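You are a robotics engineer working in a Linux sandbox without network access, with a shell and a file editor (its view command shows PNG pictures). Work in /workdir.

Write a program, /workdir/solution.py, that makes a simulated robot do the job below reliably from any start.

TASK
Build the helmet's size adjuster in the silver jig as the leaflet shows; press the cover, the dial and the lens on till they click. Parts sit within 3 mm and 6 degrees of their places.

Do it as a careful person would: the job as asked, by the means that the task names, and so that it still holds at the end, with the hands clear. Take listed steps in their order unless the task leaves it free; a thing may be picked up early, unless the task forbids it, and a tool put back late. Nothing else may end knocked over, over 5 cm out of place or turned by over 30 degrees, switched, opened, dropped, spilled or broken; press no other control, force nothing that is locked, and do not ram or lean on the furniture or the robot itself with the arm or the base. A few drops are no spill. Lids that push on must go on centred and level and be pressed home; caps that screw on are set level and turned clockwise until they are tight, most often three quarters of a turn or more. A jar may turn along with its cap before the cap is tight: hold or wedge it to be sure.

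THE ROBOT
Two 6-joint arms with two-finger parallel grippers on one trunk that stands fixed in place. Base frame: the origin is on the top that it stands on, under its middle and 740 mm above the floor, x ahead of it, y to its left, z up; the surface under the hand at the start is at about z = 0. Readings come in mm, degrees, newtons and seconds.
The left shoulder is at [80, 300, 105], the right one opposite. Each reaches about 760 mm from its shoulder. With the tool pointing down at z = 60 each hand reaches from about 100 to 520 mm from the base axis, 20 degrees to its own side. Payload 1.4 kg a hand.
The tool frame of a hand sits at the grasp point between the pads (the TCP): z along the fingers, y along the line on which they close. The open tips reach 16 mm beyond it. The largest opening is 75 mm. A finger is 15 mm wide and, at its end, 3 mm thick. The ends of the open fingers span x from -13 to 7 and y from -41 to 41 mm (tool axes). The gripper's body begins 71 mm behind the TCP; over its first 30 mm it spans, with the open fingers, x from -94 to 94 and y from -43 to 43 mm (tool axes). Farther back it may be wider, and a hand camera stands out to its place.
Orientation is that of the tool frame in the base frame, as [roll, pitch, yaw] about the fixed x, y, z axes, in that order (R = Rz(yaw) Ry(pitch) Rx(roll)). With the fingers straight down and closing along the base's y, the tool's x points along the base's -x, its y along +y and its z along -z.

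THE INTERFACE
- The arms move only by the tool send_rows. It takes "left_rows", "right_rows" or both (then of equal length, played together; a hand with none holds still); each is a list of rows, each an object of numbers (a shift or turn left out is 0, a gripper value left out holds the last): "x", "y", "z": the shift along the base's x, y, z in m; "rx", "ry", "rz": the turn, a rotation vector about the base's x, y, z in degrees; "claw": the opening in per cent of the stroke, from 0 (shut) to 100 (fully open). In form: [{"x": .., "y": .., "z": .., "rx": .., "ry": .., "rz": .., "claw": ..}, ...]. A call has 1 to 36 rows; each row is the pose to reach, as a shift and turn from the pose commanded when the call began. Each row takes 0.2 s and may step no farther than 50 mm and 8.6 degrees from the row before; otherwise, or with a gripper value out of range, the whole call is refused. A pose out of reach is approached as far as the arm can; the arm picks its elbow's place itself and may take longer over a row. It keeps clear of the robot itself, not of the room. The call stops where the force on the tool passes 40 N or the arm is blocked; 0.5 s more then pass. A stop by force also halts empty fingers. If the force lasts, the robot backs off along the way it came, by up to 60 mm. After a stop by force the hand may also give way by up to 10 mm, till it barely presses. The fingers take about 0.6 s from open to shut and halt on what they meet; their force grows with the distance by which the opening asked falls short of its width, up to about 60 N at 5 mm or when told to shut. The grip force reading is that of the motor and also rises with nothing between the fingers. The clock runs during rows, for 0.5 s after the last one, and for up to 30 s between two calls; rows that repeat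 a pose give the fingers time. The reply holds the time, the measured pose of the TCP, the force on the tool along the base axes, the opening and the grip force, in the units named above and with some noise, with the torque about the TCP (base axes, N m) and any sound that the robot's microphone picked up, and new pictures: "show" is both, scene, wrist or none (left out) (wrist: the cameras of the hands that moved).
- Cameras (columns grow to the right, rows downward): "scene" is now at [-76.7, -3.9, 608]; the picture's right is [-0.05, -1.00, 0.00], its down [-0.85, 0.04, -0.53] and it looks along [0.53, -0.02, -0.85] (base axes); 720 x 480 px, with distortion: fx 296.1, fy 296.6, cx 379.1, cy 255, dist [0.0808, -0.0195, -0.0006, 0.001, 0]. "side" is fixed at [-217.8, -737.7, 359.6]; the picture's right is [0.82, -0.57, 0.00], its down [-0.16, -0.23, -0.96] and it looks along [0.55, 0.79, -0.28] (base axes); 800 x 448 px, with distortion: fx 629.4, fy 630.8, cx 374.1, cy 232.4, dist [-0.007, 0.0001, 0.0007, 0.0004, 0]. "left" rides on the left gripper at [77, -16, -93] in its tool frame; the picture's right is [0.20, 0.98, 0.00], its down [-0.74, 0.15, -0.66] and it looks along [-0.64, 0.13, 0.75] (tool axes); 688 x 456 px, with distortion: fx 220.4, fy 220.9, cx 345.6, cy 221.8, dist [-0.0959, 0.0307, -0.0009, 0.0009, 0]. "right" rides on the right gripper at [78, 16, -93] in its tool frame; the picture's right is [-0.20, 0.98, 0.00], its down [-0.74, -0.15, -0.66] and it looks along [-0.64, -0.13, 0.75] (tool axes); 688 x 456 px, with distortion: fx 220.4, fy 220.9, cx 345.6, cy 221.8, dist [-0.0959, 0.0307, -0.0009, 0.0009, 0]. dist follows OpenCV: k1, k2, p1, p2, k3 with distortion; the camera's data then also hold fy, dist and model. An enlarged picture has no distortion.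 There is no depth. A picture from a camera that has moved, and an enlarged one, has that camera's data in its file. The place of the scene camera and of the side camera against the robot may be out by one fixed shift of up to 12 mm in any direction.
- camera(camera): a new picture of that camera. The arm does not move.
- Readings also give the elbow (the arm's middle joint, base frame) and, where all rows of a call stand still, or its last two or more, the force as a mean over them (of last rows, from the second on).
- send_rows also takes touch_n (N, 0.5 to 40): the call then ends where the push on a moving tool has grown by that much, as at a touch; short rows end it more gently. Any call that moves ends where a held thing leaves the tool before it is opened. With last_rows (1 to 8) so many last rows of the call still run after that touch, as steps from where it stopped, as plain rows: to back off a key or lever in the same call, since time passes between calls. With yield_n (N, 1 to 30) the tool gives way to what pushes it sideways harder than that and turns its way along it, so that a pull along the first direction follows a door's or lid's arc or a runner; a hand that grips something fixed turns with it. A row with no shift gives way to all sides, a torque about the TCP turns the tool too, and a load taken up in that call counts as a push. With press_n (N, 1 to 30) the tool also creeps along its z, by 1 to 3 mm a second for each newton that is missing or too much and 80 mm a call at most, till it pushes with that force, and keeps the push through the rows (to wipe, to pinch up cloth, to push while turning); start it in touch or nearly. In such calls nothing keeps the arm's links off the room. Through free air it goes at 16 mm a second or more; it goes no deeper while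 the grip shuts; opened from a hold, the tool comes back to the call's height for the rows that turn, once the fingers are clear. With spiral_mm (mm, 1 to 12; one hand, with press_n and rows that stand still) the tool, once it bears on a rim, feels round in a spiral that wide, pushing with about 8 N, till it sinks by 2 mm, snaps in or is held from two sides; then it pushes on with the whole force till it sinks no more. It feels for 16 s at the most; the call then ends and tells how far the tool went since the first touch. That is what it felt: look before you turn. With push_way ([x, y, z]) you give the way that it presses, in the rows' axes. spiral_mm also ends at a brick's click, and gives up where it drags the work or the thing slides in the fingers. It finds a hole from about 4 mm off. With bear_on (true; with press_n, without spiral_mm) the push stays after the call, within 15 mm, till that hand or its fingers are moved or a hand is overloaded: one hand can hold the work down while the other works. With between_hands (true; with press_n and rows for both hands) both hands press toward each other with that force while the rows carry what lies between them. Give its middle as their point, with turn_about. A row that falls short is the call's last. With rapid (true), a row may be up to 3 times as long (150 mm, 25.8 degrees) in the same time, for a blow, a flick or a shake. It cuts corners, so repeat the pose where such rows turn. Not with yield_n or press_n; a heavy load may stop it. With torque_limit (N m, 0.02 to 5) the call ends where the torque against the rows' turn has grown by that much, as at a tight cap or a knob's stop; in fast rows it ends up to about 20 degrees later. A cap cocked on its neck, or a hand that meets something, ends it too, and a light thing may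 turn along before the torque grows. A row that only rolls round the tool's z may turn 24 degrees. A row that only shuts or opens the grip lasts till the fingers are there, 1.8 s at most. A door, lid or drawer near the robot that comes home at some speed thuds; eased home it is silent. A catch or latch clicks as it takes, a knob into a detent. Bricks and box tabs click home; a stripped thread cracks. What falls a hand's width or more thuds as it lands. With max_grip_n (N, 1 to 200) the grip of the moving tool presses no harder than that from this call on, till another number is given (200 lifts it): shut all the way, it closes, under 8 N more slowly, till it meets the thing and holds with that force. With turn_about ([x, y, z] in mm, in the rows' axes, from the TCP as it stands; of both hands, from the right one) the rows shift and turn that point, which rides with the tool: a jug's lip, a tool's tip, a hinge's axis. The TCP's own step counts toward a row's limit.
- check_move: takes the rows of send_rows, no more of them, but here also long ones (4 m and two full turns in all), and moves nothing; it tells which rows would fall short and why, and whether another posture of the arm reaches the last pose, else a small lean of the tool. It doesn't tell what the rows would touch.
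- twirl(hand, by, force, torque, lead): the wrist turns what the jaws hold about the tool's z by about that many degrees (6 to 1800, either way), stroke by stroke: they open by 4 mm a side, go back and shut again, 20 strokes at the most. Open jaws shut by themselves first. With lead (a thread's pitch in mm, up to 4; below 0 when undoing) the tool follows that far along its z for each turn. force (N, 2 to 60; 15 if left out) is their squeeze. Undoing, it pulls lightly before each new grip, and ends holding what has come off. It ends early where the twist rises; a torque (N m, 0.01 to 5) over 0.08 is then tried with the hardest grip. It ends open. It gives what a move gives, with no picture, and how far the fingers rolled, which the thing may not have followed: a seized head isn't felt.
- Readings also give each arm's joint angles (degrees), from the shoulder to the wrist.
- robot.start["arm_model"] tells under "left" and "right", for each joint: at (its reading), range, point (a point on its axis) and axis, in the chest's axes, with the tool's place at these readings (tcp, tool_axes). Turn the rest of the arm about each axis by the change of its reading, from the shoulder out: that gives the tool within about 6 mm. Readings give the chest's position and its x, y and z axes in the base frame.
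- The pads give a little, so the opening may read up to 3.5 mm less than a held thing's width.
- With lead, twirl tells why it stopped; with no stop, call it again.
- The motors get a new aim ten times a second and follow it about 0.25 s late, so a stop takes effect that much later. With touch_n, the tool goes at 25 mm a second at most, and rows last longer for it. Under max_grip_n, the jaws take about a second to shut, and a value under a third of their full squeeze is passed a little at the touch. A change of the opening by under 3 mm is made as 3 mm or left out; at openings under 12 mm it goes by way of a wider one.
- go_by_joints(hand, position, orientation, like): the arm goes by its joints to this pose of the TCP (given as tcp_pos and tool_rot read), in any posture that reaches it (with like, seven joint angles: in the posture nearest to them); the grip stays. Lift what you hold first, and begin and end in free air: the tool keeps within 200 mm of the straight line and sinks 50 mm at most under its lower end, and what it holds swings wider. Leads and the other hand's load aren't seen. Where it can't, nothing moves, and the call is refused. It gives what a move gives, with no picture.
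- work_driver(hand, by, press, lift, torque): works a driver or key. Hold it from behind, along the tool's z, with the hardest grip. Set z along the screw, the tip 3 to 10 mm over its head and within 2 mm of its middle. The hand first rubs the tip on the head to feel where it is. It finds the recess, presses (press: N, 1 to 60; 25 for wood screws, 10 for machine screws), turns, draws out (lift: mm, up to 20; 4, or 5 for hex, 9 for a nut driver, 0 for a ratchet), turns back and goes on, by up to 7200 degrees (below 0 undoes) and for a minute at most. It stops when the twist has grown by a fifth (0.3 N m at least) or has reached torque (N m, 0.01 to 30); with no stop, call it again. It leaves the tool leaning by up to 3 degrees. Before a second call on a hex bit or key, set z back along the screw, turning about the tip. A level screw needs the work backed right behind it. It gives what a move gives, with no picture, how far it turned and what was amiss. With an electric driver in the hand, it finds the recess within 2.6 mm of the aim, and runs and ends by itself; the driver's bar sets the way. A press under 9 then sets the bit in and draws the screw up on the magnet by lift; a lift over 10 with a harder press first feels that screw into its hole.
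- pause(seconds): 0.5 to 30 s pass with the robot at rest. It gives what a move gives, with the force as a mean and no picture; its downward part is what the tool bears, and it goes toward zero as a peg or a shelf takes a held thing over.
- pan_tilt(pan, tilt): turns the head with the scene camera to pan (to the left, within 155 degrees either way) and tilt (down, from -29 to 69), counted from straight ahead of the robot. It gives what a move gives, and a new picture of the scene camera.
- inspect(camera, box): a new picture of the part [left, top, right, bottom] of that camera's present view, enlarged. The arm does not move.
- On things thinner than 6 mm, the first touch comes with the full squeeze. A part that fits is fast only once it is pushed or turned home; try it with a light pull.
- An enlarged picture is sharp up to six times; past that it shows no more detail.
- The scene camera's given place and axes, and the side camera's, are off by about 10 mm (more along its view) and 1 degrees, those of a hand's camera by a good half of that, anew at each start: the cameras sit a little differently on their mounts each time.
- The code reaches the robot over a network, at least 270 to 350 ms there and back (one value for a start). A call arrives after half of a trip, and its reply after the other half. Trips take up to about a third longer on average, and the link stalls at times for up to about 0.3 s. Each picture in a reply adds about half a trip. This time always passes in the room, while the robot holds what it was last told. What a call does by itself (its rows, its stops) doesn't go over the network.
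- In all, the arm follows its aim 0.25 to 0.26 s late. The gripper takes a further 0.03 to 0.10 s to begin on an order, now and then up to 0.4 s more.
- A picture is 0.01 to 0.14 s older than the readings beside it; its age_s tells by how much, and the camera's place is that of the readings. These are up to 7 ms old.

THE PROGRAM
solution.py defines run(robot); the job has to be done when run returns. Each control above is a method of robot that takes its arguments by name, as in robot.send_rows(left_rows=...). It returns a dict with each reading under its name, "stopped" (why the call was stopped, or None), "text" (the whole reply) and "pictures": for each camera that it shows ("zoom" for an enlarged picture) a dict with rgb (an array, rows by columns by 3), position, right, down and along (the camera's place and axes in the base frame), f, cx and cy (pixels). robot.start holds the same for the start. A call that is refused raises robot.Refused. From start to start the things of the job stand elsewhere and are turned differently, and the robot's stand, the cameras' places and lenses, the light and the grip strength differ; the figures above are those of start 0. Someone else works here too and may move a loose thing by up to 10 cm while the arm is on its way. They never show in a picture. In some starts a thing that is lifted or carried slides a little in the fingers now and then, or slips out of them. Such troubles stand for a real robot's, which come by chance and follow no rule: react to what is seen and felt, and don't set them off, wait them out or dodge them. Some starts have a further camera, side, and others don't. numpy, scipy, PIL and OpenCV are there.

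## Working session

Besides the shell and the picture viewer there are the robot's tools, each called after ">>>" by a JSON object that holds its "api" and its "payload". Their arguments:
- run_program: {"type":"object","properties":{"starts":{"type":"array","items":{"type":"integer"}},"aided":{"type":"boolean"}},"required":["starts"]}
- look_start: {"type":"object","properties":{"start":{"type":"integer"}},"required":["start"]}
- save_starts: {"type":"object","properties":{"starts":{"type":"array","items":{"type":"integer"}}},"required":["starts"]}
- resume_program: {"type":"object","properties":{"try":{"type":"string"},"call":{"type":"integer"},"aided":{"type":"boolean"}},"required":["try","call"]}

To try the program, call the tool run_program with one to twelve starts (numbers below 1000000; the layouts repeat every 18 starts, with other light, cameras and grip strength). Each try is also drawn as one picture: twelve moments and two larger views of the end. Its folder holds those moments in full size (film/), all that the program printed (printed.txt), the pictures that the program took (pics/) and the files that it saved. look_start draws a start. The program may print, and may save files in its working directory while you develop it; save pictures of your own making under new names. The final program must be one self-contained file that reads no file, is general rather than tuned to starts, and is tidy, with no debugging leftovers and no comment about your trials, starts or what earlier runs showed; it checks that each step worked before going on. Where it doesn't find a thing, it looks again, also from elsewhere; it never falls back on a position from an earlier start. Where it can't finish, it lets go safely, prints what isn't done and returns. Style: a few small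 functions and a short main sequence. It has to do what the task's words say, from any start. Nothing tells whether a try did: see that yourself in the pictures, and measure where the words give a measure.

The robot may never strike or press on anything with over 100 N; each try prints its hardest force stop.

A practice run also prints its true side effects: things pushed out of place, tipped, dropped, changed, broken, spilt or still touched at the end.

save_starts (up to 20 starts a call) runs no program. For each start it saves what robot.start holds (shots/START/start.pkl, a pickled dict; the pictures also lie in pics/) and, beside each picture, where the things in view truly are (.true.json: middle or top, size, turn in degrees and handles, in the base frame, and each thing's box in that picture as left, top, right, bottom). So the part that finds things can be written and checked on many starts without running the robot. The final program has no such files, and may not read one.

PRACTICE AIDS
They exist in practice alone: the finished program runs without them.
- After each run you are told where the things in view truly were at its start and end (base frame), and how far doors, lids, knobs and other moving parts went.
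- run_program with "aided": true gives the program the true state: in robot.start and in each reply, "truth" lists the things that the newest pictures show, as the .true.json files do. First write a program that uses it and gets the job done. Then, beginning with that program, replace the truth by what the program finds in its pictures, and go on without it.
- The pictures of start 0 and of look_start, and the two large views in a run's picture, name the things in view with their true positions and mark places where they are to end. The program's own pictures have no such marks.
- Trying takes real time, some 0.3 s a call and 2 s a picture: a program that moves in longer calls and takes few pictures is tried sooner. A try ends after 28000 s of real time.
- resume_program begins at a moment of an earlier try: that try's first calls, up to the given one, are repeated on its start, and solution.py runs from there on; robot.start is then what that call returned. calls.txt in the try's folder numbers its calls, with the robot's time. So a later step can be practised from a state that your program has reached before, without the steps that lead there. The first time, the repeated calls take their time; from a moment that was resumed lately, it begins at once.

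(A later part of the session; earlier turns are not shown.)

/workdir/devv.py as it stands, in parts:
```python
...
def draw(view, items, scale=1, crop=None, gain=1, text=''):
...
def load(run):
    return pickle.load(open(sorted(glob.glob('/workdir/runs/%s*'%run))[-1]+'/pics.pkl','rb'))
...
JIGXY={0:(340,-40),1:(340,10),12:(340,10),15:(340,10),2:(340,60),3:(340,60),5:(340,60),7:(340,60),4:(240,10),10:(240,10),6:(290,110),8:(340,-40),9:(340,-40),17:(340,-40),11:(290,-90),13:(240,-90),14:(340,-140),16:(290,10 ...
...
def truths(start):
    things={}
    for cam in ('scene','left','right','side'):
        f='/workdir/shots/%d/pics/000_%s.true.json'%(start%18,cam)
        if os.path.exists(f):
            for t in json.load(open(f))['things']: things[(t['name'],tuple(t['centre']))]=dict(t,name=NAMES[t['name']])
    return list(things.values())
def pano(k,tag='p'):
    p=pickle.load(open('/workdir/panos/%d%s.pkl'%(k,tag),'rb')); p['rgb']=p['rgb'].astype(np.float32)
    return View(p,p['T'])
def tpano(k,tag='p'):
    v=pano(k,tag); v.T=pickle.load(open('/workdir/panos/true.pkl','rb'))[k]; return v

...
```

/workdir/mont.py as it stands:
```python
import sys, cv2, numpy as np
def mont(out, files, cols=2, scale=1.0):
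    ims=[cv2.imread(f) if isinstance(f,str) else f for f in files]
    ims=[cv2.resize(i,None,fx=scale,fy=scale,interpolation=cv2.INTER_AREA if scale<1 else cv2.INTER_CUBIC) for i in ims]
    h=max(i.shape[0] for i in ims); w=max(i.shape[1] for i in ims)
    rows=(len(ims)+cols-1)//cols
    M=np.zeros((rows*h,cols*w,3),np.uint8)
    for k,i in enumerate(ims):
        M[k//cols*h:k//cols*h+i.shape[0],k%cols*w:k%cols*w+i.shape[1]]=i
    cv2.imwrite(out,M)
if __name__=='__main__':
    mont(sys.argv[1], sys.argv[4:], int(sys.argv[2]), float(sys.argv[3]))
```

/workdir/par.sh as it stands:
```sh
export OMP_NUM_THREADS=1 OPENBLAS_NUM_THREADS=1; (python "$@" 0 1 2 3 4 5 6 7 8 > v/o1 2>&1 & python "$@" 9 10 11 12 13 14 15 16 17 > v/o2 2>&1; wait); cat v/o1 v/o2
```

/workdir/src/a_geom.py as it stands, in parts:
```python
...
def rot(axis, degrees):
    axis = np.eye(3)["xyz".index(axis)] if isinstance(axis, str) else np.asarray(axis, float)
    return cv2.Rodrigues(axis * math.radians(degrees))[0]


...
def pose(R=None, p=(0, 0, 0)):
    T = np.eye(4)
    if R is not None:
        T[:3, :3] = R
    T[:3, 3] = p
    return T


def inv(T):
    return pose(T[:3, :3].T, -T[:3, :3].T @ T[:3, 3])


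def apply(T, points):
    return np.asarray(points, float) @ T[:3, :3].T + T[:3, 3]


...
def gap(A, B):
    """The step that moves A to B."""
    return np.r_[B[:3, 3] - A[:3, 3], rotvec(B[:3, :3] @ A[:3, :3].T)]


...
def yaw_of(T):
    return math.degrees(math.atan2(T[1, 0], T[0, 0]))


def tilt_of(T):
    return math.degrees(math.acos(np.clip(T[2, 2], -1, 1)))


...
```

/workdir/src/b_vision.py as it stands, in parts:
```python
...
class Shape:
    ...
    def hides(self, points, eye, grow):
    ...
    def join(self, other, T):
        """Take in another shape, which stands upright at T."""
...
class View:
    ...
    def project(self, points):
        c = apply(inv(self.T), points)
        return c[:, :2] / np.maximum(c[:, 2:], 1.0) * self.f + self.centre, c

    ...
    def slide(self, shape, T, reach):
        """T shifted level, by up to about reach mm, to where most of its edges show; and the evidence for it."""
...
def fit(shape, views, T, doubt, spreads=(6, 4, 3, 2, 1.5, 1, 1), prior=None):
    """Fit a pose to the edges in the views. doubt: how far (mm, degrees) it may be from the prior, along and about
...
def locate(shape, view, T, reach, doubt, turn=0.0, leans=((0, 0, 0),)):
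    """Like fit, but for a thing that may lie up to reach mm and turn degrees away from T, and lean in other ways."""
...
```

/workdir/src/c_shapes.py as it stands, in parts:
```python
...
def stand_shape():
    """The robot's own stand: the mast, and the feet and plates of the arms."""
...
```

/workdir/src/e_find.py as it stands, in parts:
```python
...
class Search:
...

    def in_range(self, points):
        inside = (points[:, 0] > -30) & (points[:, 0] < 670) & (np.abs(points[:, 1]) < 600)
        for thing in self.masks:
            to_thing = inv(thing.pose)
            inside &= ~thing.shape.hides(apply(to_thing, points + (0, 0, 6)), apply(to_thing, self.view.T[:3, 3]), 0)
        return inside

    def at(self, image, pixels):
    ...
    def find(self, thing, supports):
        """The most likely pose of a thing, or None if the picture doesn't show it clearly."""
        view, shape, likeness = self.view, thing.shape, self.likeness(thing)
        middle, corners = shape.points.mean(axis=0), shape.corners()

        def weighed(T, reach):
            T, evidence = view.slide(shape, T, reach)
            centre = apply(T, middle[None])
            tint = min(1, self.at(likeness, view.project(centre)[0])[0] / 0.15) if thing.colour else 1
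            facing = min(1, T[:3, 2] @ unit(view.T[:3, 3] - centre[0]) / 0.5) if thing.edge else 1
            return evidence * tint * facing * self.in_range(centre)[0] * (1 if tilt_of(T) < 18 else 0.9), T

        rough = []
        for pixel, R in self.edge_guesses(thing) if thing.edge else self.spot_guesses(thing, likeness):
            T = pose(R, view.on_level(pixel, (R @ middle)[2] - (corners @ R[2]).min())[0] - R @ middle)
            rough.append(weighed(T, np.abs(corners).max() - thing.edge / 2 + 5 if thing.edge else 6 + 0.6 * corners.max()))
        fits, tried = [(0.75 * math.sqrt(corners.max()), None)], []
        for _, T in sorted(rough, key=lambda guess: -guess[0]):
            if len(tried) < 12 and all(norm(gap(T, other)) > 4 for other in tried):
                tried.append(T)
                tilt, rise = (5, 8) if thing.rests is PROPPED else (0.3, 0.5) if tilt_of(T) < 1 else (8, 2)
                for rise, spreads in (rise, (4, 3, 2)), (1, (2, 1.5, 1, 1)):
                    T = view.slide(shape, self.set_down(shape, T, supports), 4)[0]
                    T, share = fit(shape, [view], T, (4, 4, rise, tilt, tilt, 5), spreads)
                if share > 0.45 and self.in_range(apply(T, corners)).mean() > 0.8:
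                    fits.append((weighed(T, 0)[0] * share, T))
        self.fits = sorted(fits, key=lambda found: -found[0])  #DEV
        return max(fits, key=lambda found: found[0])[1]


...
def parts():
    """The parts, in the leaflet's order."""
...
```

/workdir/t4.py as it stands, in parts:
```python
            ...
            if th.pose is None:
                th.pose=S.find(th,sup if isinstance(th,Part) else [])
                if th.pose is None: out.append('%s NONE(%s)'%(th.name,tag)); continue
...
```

View /workdir/v/f6.jpg

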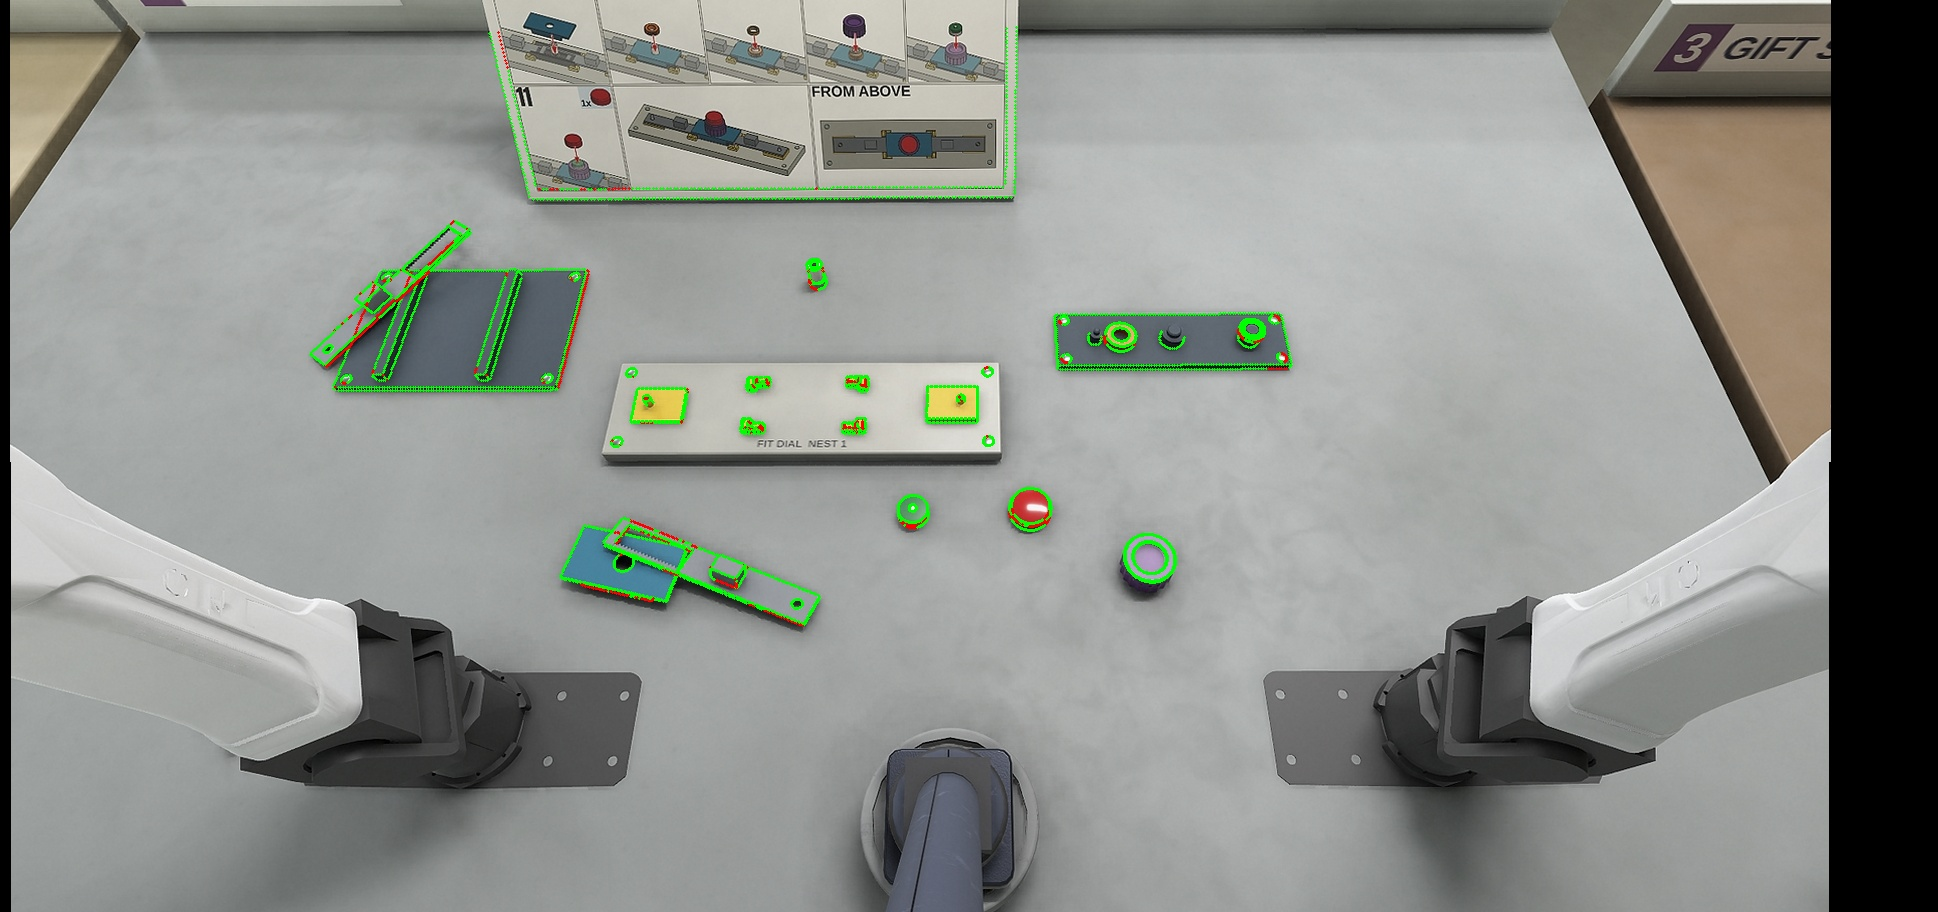

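```bash
cd /workdir && cat > t5.py <<'E'
from devv import *
tr=pickle.load(open('/workdir/panos/true.pkl','rb'))
st=stand_shape()
for k in map(int,sys.argv[1:]):
  out=[]
  for tag in 'ps':
    for doubt,reach,turn in ((12,12,15,.7,.7,1),50,2),((12,12,20,.7,.7,1),50,3.1):
        v=pano(k,tag); t0=time.time(); T,sh=locate(st,v,np.eye(4),reach,doubt,turn); V=inv(T)@v.T
        J=np.r_[JIGXY[k],0]; e=apply(V@inv(tr[k]),J)-J
        out.append('%s %.2f %s'%(tag,sh,np.round(e)))
  print(k,*out,np.round(gap(np.eye(4),T),1),'%.1f'%(time.time()-t0))
E
bash par.sh t5.py
```

```text
0 p 0.91 [0. 0. 1.] p 0.91 [0. 0. 1.] s 0.92 [0. 0. 1.] s 0.92 [0. 0. 1.] [-12.  -11.7   7.8  -0.1  -0.9   0. ] 0.8
1 p 0.92 [ 0. -0. -0.] p 0.92 [ 0. -0. -0.] s 0.92 [ 0. -0. -0.] s 0.92 [ 0. -0. -0.] [12.2  4.1  2.  -0.2 -0.5 -0.8] 0.8
2 p 0.90 [0. 0. 0.] p 0.90 [0. 0. 0.] s 0.90 [0. 0. 0.] s 0.90 [0. 0. 0.] [-8.3 18.1 -3.4  0.1 -0.9 -0.1] 0.8
3 p 0.91 [ 0.  0. -2.] p 0.91 [ 0.  0. -2.] s 0.91 [ 0.  0. -2.] s 0.91 [ 0.  0. -2.] [ 17.6   6.5 -20.5   0.1  -0.1   1. ] 0.8
4 p 0.91 [ 0.  0. -1.] p 0.91 [ 0.  0. -1.] s 0.91 [ 0.  0. -1.] s 0.91 [ 0.  0. -1.] [-17.    7.8  -4.7  -0.9   0.2  -0.1] 0.8
5 p 0.91 [ 0. -0. -1.] p 0.91 [ 0. -0. -1.] s 0.91 [ 0. -0. -1.] s 0.91 [ 0. -0. -1.] [ 4.6  5.1 -5.8  1.2 -0.4  0.1] 0.8
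6 p 0.91 [ 1.  0. -2.] p 0.91 [ 1.  0. -2.] s 0.91 [ 1.  0. -2.] s 0.91 [ 1.  0. -2.] [ -9.3  11.  -11.8  -0.1   0.1   0.1] 0.8
7 p 0.91 [ 0. -0. -0.] p 0.91 [ 0. -0. -0.] s 0.91 [ 0. -0. -0.] s 0.91 [ 0. -0. -0.] [-5.5 -3.2  1.1  0.3 -0.3 -1. ] 0.8
8 p 0.91 [ 0.  0. -1.] p 0.91 [ 0.  0. -1.] s 0.91 [ 0.  0. -1.] s 0.91 [ 0.  0. -1.] [ 2.8  3.9  8.8  0.8 -0.5 -0.4] 0.8
9 p 0.91 [-0.  0.  0.] p 0.91 [-0.  0.  0.] s 0.91 [-0.  0.  1.] s 0.91 [-0.  0.  1.] [  4.3 -15.3  -9.6  -0.2  -0.8   0. ] 0.8
10 p 0.92 [1. 0. 0.] p 0.92 [1. 0. 0.] s 0.92 [1. 0. 0.] s 0.92 [1. 0. 0.] [-11.1  -3.7   2.2   0.3  -0.6   0.1] 0.8
11 p 0.90 [0. 0. 0.] p 0.90 [0. 0. 0.] s 0.90 [0. 0. 0.] s 0.90 [0. 0. 0.] [  7.4 -10.5  14.9   0.1  -1.   -0. ] 0.8
12 p 0.91 [ 1. -0. -2.] p 0.91 [ 1. -0. -2.] s 0.91 [ 1. -0. -2.] s 0.91 [ 1. -0. -2.] [ 8.8  1.1 -7.9 -0.1 -0.1  0.8] 0.8
13 p 0.90 [0. 0. 1.] p 0.90 [0. 0. 1.] s 0.89 [0. 0. 1.] s 0.89 [0. 0. 1.] [-11.3   8.9  -1.   -0.5  -0.4   0.4] 0.8
14 p 0.90 [ 1. -0. -2.] p 0.90 [ 0. -0. -2.] s 0.90 [ 0. -0. -1.] s 0.90 [ 0. -0. -1.] [ 26.3   2.1 -17.9  -0.8  -0.4  -0.3] 0.8
15 p 0.90 [ 1. -0. -0.] p 0.90 [ 1. -0. -0.] s 0.90 [ 1. -0.  0.] s 0.90 [ 1. -0.  0.] [17.7 -1.5  4.   0.7 -1.  -0.6] 0.8
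16 p 0.90 [ 0.  0. -2.] p 0.90 [ 0.  0. -2.] s 0.91 [ 0.  0. -2.] s 0.91 [ 0.  0. -2.] [-14.4 -13.6   3.6  -0.8   0.6   0.5] 0.8
17 p 0.90 [ 0. -0. -2.] p 0.90 [ 0. -0. -2.] s 0.90 [ 0. -0. -1.] s 0.90 [ 0. -0. -1.] [ 0.7 -7.3 -6.4  0.3 -0.2 -0.8] 0.8
```

```bash
cd /workdir && python - <<'E'
s=open('src/e_find.py').read()
s=s.replace('''    def in_range(self, points):
        inside = (points[:, 0] > -30) & (points[:, 0] < 670) & (np.abs(points[:, 1]) < 600)
        for thing in self.masks:
            to_thing = inv(thing.pose)
            inside &= ~thing.shape.hides(apply(to_thing, points + (0, 0, 6)), apply(to_thing, self.view.T[:3, 3]), 0)
        return inside
''','''    def in_sight(self, points):
        eye = self.view.T[:3, 3]
        return ~np.any([thing.shape.hides(*(apply(inv(thing.pose), p) for p in (points + (0, 0, 6), eye)), 0)
                        for thing in self.masks], axis=0)

    def in_range(self, points):
        return (points[:, 0] > -30) & (points[:, 0] < 670) & (np.abs(points[:, 1]) < 600) & self.in_sight(points)
''')
s=s.replace("self.in_range(apply(T, corners)).mean() > 0.8","self.in_sight(apply(T, corners)).mean() > 0.8")
open('src/e_find.py','w').write(s)
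E
bash par.sh t4.py
```

```text
0 14s
1 14s
2 cover NONE(p) spacer 8 [e2 z-3 t5/0] right band 9 [e8 z22 t18/0] cover NONE(s) 13s
3 ratchet ring 22 [e2 z-1 t4/0] spacer 7 [e1 z-4 t3/0] 14s
4 right band NONE(p) right band NONE(s) 18s
5 left band 27 [e3 z6 t0/0] 13s
6 housing NONE(p) ratchet ring 30 [e1 z-1 t4/0] housing NONE(s) 16s
7 14s
8 right band 17 [e14 z10 t9/7] 13s
9 14s
10 14s
11 left band 28 [e4 z8 t3/0] pinion NONE(p) pinion NONE(s) 18s
12 left band 25 [e4 z8 t3/0] right band 24 [e6 z7 t2/0] 13s
13 dial NONE(p) dial NONE(s) 16s
14 14s
15 13s
16 ratchet ring 25 [e2 z-1 t4/0] spacer 9 [e1 z-4 t1/0] right band 14 [e7 z9 t8/0] 13s
17 13s
```

```bash
cd /workdir && python mont.py v/a.png 2 0.5 panos/2p.jpg panos/2s.jpg panos/4p.jpg panos/13s.jpg panos/6s.jpg panos/11p.jpg; python - <<'E'
from devv import *
for k in range(18):
    print(k,JIGXY[k],' '.join('%s(%d,%d,%d%s)'%(t['name'][:3],*t['centre'],' t%d'%t['tilt'] if t['tilt']>2 else '') for t in sorted(truths(k),key=lambda t:t['name'])))
E
```

```text
0 (340, -40) ban(251,63,7) ban(241,295,14 t50) boa(434,-124,5) cov(184,300,5) dia(224,-299,10) hou(345,199,13) lea(640,-38,133) len(519,-299,6) pin(449,28,12) rin(396,-274,10) spa(405,-380,17)
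1 (340, 10) ban(268,406,7) ban(215,250,7) boa(142,-152,5) cov(585,257,5) dia(460,-166,10) hou(462,68,13) lea(625,-61,133) len(475,-234,6) pin(276,-56,12) rin(402,-233,10) spa(405,-330,17)
2 (340, 60) ban(416,341,11) ban(162,407,7) boa(225,-91,5) cov(157,479,5) dia(212,98,10) hou(451,122,13) lea(634,78,133) len(272,-126,6) pin(420,-70,12) rin(407,-180,10) spa(405,-280,17)
3 (340, 60) ban(213,195,7) ban(328,425,10) boa(159,-110,5) cov(430,221,5) dia(307,-128,10) hou(446,44,13) lea(616,42,133) len(454,-64,6) pin(323,54,24) rin(415,-180,10) spa(405,-280,17)
4 (240, 10) ban(231,352,15 t6) ban(401,317,10) boa(237,-194,5) cov(159,224,5) dia(107,60,10) hou(35,147,13) lea(547,-65,133) len(377,-351,6) pin(190,60,12) rin(305,-270,18) spa(305,-330,17)
5 (340, 60) ban(466,376,19) ban(245,82,7) boa(418,-64,5) cov(291,430,5) dia(253,-275,10) hou(186,381,13) lea(618,0,133) len(223,-203,6) pin(411,50,12) rin(409,-202,14 t22) spa(405,-280,17)
6 (290, 110) ban(163,163,14 t14) ban(400,453,17 t11) boa(207,28,5) cov(167,223,5) dia(166,-132,10) hou(86,452,13) lea(602,160,133) len(209,-54,6) pin(417,113,12) rin(354,-129,10) spa(355,-230,17)
7 (340, 60) ban(194,301,12 t4) ban(393,243,11 t3) boa(502,-150,5) cov(212,410,5) dia(144,-218,10) hou(172,89,13) lea(632,106,133) len(446,75,6) pin(335,86,24) rin(406,-180,10) spa(405,-280,17)
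8 (340, -40) ban(327,342,14 t6) ban(499,242,14 t7) boa(460,-188,5) cov(164,130,5) dia(286,-317,10) hou(200,-45,13) lea(653,-51,133) len(296,-244,6) pin(222,-211,12) rin(404,-285,10) spa(405,-380,17)
9 (340, -40) ban(372,40,21 t10) ban(517,247,14 t8) boa(265,-26,5) cov(170,-32,5) dia(163,-125,10) hou(140,180,13) lea(600,-77,133) len(335,-213,6) pin(240,-73,12) rin(405,-320,18) spa(405,-380,17)
10 (240, 10) ban(182,35,16 t12) ban(366,266,19) boa(426,-401,5) cov(123,53,5) dia(60,-111,10) hou(347,62,13) lea(494,-124,133) len(209,-205,6) pin(375,-398,12) rin(305,-270,18) spa(305,-330,17)
11 (290, -90) ban(181,-150,14 t5) ban(189,159,7) boa(255,-429,5) cov(195,256,5) dia(183,-43,10) hou(519,191,13) lea(559,-90,133) len(431,-391,6) pin(313,-322,7 t95) rin(352,-388,14 t23) spa(355,-430,17)
12 (340, 10) ban(286,303,7) ban(233,-34,7) boa(356,-365,5) cov(590,258,5) dia(302,-328,10) hou(450,62,13) lea(631,-107,133) len(478,-321,6) pin(231,-240,12) rin(405,-270,18) spa(405,-330,17)
13 (240, -90) ban(169,234,7) ban(367,290,7) boa(394,-139,5) cov(125,60,5) dia(173,-489,10) hou(221,117,13) lea(541,-82,133) len(235,-289,6) pin(134,-98,12) rin(305,-370,18) spa(305,-430,17)
14 (340, -140) ban(433,-182,14 t5) ban(383,224,14 t5) boa(192,-423,5) cov(484,-10,5) dia(235,-128,10) hou(156,72,13) lea(647,-102,133) len(467,-425,6) pin(429,-87,12) rin(405,-420,18) spa(405,-480,17)
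15 (340, 10) ban(250,-25,14 t7) ban(396,18,15 t17) boa(459,-165,5) cov(217,123,5) dia(277,-332,10) hou(246,216,13) lea(641,103,133) len(440,1,6) pin(452,-237,12) rin(405,-270,18) spa(405,-330,17)
16 (290, 10) ban(226,380,7) ban(372,120,14 t7) boa(152,-137,5) cov(239,452,5) dia(420,-351,10) hou(162,229,13) lea(573,69,133) len(430,-207,6) pin(178,-355,12) rin(362,-230,10) spa(355,-330,17)
17 (340, -40) ban(226,-47,7) ban(201,325,15 t10) boa(330,-276,5) cov(219,352,5) dia(419,92,10) hou(166,64,13) lea(590,-61,133) len(152,-153,6) pin(351,21,24) rin(408,-275,14 t22) spa(405,-380,17)
```

View /workdir/v/a.png

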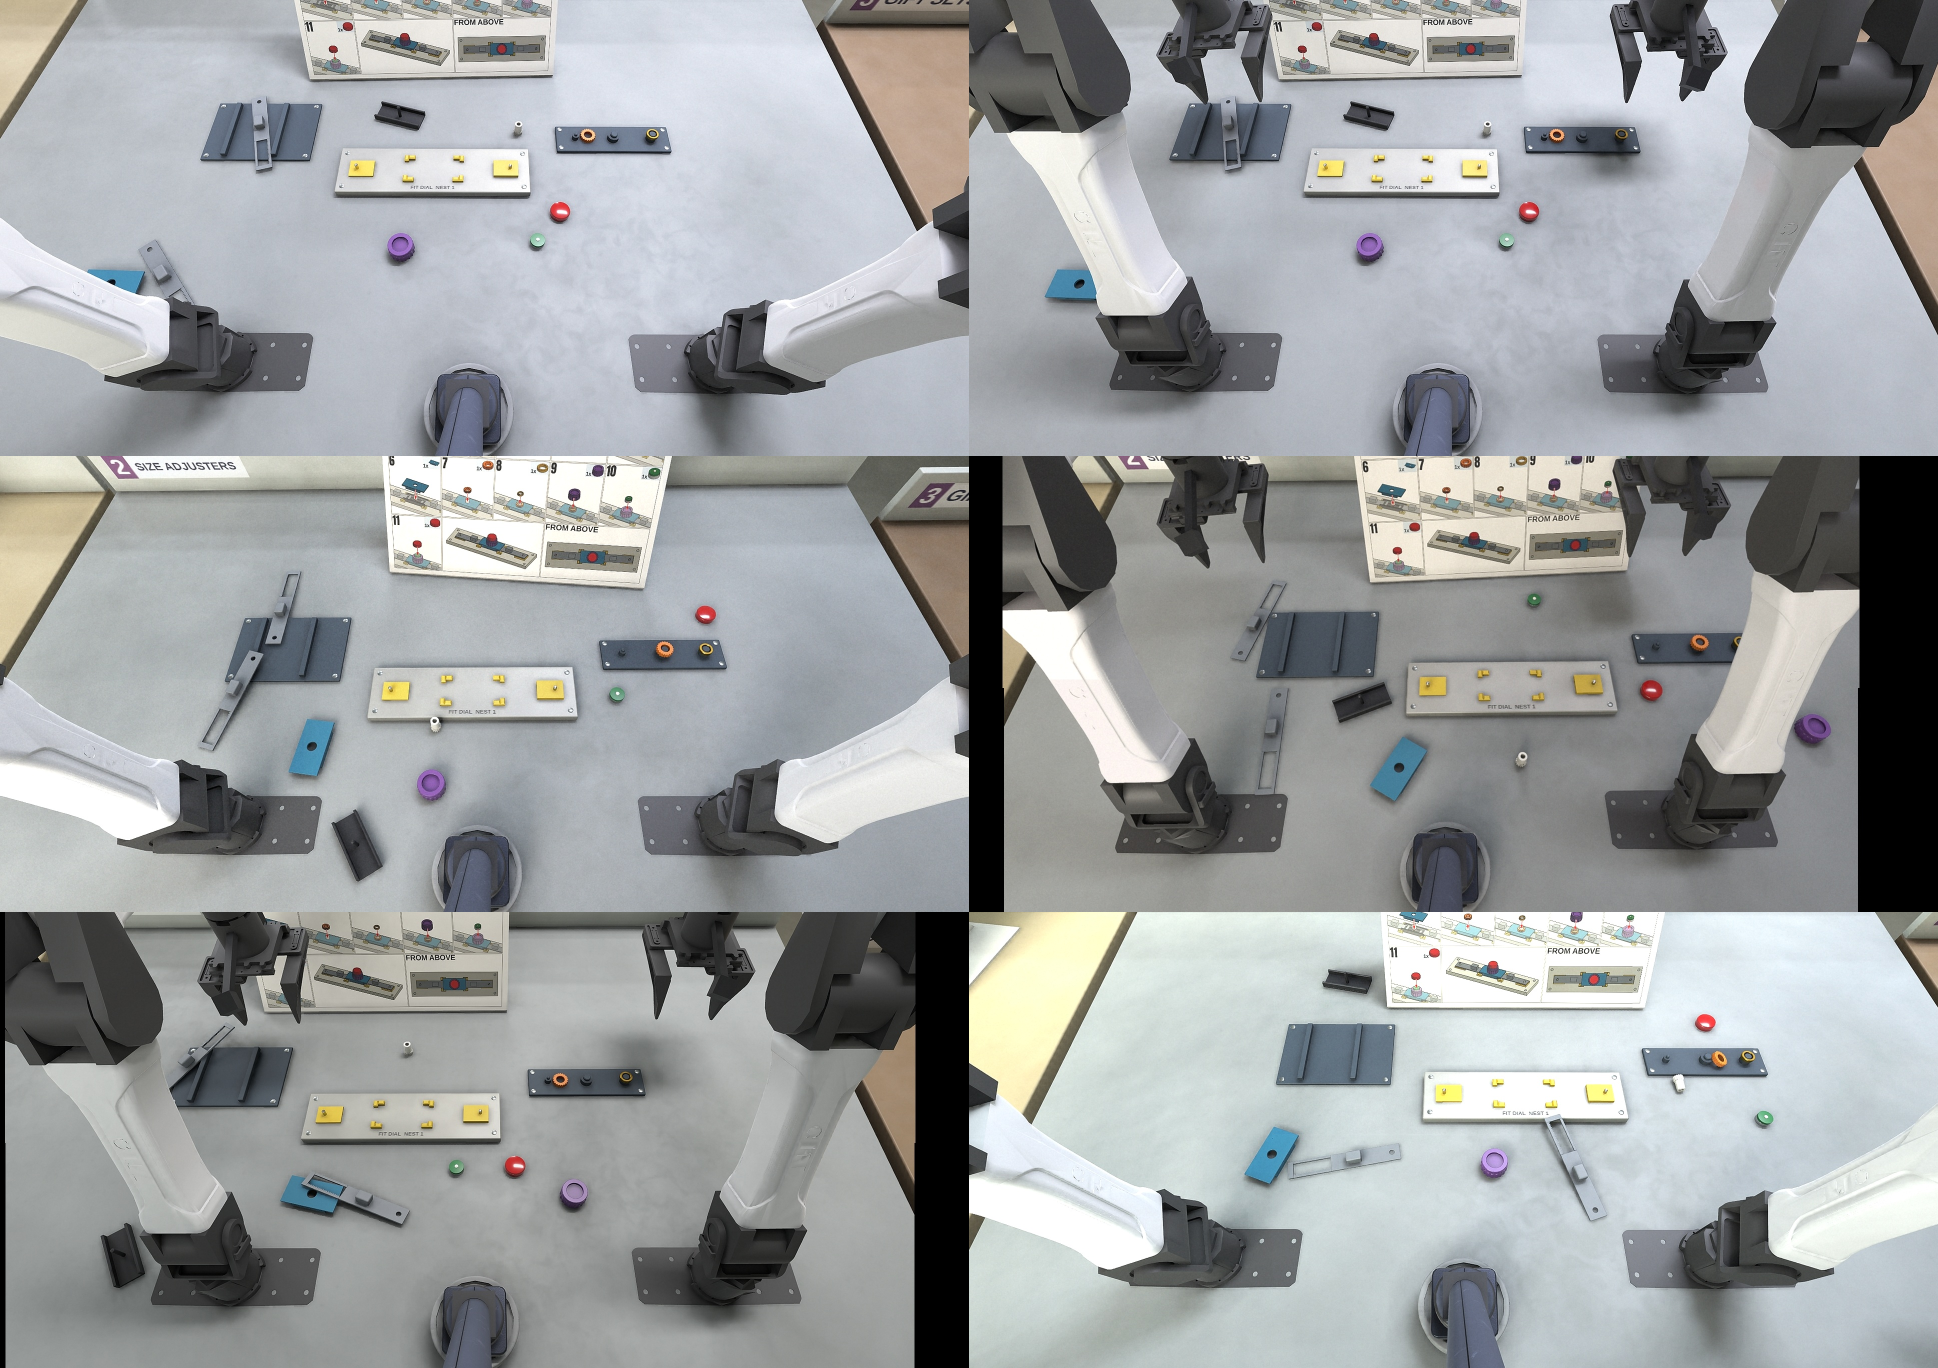

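```bash
cd /workdir && ls shots/*/pics/*side.png | head -20; python mont.py v/a.png 2 1 $(ls shots/*/pics/*side.png | head -4)
```

```text
shots/0/pics/000_side.png
shots/1/pics/000_side.png
shots/10/pics/000_side.png
shots/11/pics/000_side.png
shots/12/pics/000_side.png
shots/13/pics/000_side.png
shots/14/pics/000_side.png
shots/15/pics/000_side.png
shots/16/pics/000_side.png
shots/17/pics/000_side.png
shots/2/pics/000_side.png
shots/3/pics/000_side.png
shots/4/pics/000_side.png
shots/5/pics/000_side.png
shots/6/pics/000_side.png
shots/7/pics/000_side.png
shots/8/pics/000_side.png
shots/9/pics/000_side.png
```

View /workdir/v/a.png

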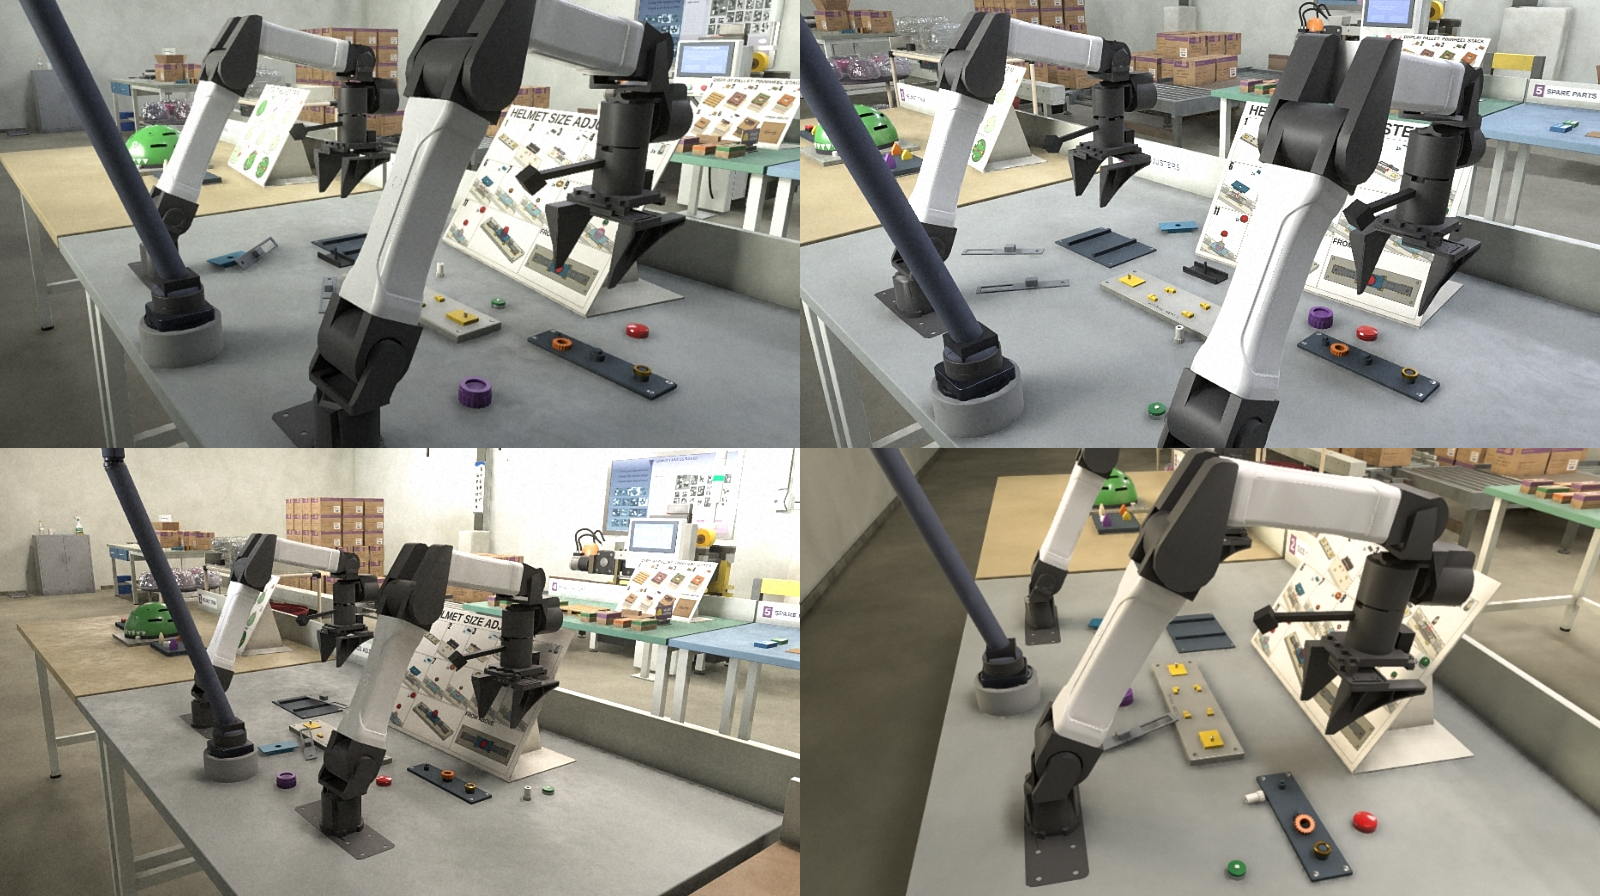

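```bash
cd /workdir && python - <<'E'
s=open('src/e_find.py').read()
s=s.replace("for p in (points + (0, 0, 6), eye)), 0)","for p in (points + (0, 0, 6), eye)), -12)")
s=s.replace('''                if share > 0.45 and''','''                if getattr(self, 'verbose', 0): print(thing.name, T[:3, 3], round(yaw_of(T)), round(tilt_of(T)), round(share, 2), round(weighed(T, 0)[0], 1), self.in_sight(apply(T, corners)).mean())  #DEV
                if share > 0.45 and''')
open('src/e_find.py','w').write(s)
s=open('t4.py').read()
s=s.replace("                th.pose=S.find","                S.verbose=th.name==os.environ.get('V')\n                th.pose=S.find")
open('t4.py','w').write(s)
E
(V="right band" python t4.py 4 > v/o1 & V=pinion python t4.py 11 > v/o2; wait); cat v/o1 v/o2
```

```text
right band [231.93 351.77   7.1 ] 165 5 0.67 30.4 1.0
right band [232.51 352.52   5.89] 164 5 0.68 29.9 1.0
right band [232.04 351.91   6.87] 165 5 0.68 30.4 1.0
right band [225.23 345.89  17.17] 172 6 0.55 23.3 1.0
right band [232.06 351.91   6.83] 165 5 0.68 30.4 1.0
right band [231.98 351.83   7.  ] 165 5 0.68 30.4 1.0
right band [230.34 348.73   9.62] 164 30 0.51 16.2 1.0
right band [228.5  349.24   9.75] -16 9 0.43 16.9 1.0
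right band [228.66 349.45   9.4 ] -16 9 0.43 16.7 1.0
right band [223.52 343.64  19.38] 174 7 0.44 20.5 1.0
right band [231.28 350.94   8.52] 165 4 0.66 31.0 1.0
right band [226.18 344.32  17.82] 164 43 0.49 14.4 1.0
4 15s
pinion [ 294.8  -320.24    6.87] -2 62 0.7 4.7 1.0
pinion [ 318.06 -317.17   15.31] 1 99 0.49 6.5 1.0
pinion [ 296.26 -321.83    4.65] 4 63 0.71 4.0 1.0
pinion [ 318.22 -318.77   14.61] -8 102 0.44 6.3 1.0
pinion [ 286.83 -309.8    -0.12] 0 0 0.22 6.3 1.0
pinion [278.23 -97.31  18.41] -19 90 0.35 6.3 1.0
pinion [244.62 -60.51   8.5 ] 0 0 0.39 6.3 1.0
pinion [ 296.48 -322.83    4.39] 24 65 0.65 3.3 1.0
pinion [ 298.48 -315.87    9.51] -46 74 0.38 1.8 1.0
pinion [ 249.73 -104.19   16.51] -1 82 0.34 2.5 1.0
pinion [ 310.66 -333.69   12.56] -93 121 0.5 4.1 1.0
pinion [ 275.68 -107.81   21.89] -14 96 0.31 4.8 1.0
pinion [641.5  488.57   9.37] 59 96 0.53 11.8 0.9
pinion [625.42 467.73   8.52] 93 87 0.56 9.1 0.8625
pinion [625.65 469.03   7.72] -126 95 0.55 9.9 0.7375
pinion [626.86 491.01   8.39] -30 90 0.55 12.3 0.8875
pinion [605.21 469.93  -0.13] 0 0 0.49 11.3 1.0
pinion [ 660.39 -510.08    8.73] -69 91 0.47 9.7 0.8625
pinion [ 635.7  -499.39   13.02] -42 111 0.44 10.4 1.0
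pinion [649.99 324.98  -0.04] 0 0 0.45 7.7 1.0
pinion [ 651.04 -513.61    6.02] 99 87 0.53 3.6 0.8375
pinion [625.41 467.7    8.55] 82 87 0.56 9.7 0.8625
pinion [ 616.01 -504.26    7.83] 15 63 0.59 5.2 1.0
pinion [ 637.   -499.74   11.62] -24 102 0.52 8.5 1.0
11 left band 28 [e4 z8 t3/0] pinion NONE(p) pinion 7 [e860 z1 t90/95] 19s
```

```bash
cd /workdir && cat > t6.py <<'E'
from devv import *
v=tpano(11); P=parts()[3]
ims=[]
for T in (pose(rot('y',95),(301.5,-322,7.6)),):
  for sh in P.shape,P.detail:
    T2=v.slide(sh,T,5)[0]; T3,s=fit(sh,[v],T2,(4,4,1,1,1,5),(3,2,1.5,1,1)); print(T3[:3,3],tilt_of(T3),yaw_of(T3),s,v.slide(sh,T3,0)[1])
    ims.append(draw(v,[(sh,T3)],8,crop=120))
px=v.project(np.array([[313,-322,7.]]))[0][0].astype(int)
ims.append(cv2.resize(v.rgb[px[1]-30:px[1]+30,px[0]-30:px[0]+30,::-1].clip(0,255).astype(np.uint8),None,fx=8,fy=8,interpolation=cv2.INTER_CUBIC))
mont('v/a.png',ims,3)
print([t for t in truths(11) if t['name']=='pinion'])
E
python t6.py
```

```text
[ 300.52 -320.69    9.73] 93.55083236889993 178.95443722213622 0.5143958926200867 13.66931749366208
[ 301.42 -321.      9.37] 94.57950435594344 175.5064756478378 0.7797755002975464 9.49096460745705
[{'name': 'pinion', 'centre': [313.0, -322.0, 7.0], 'size': [14.0, 14.0, 23.0], 'yaw': -85.0, 'tilt': 95, 'foot_top_z': [-4.0, 17.0], 'box': [445, 343, 465, 356]}]
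```

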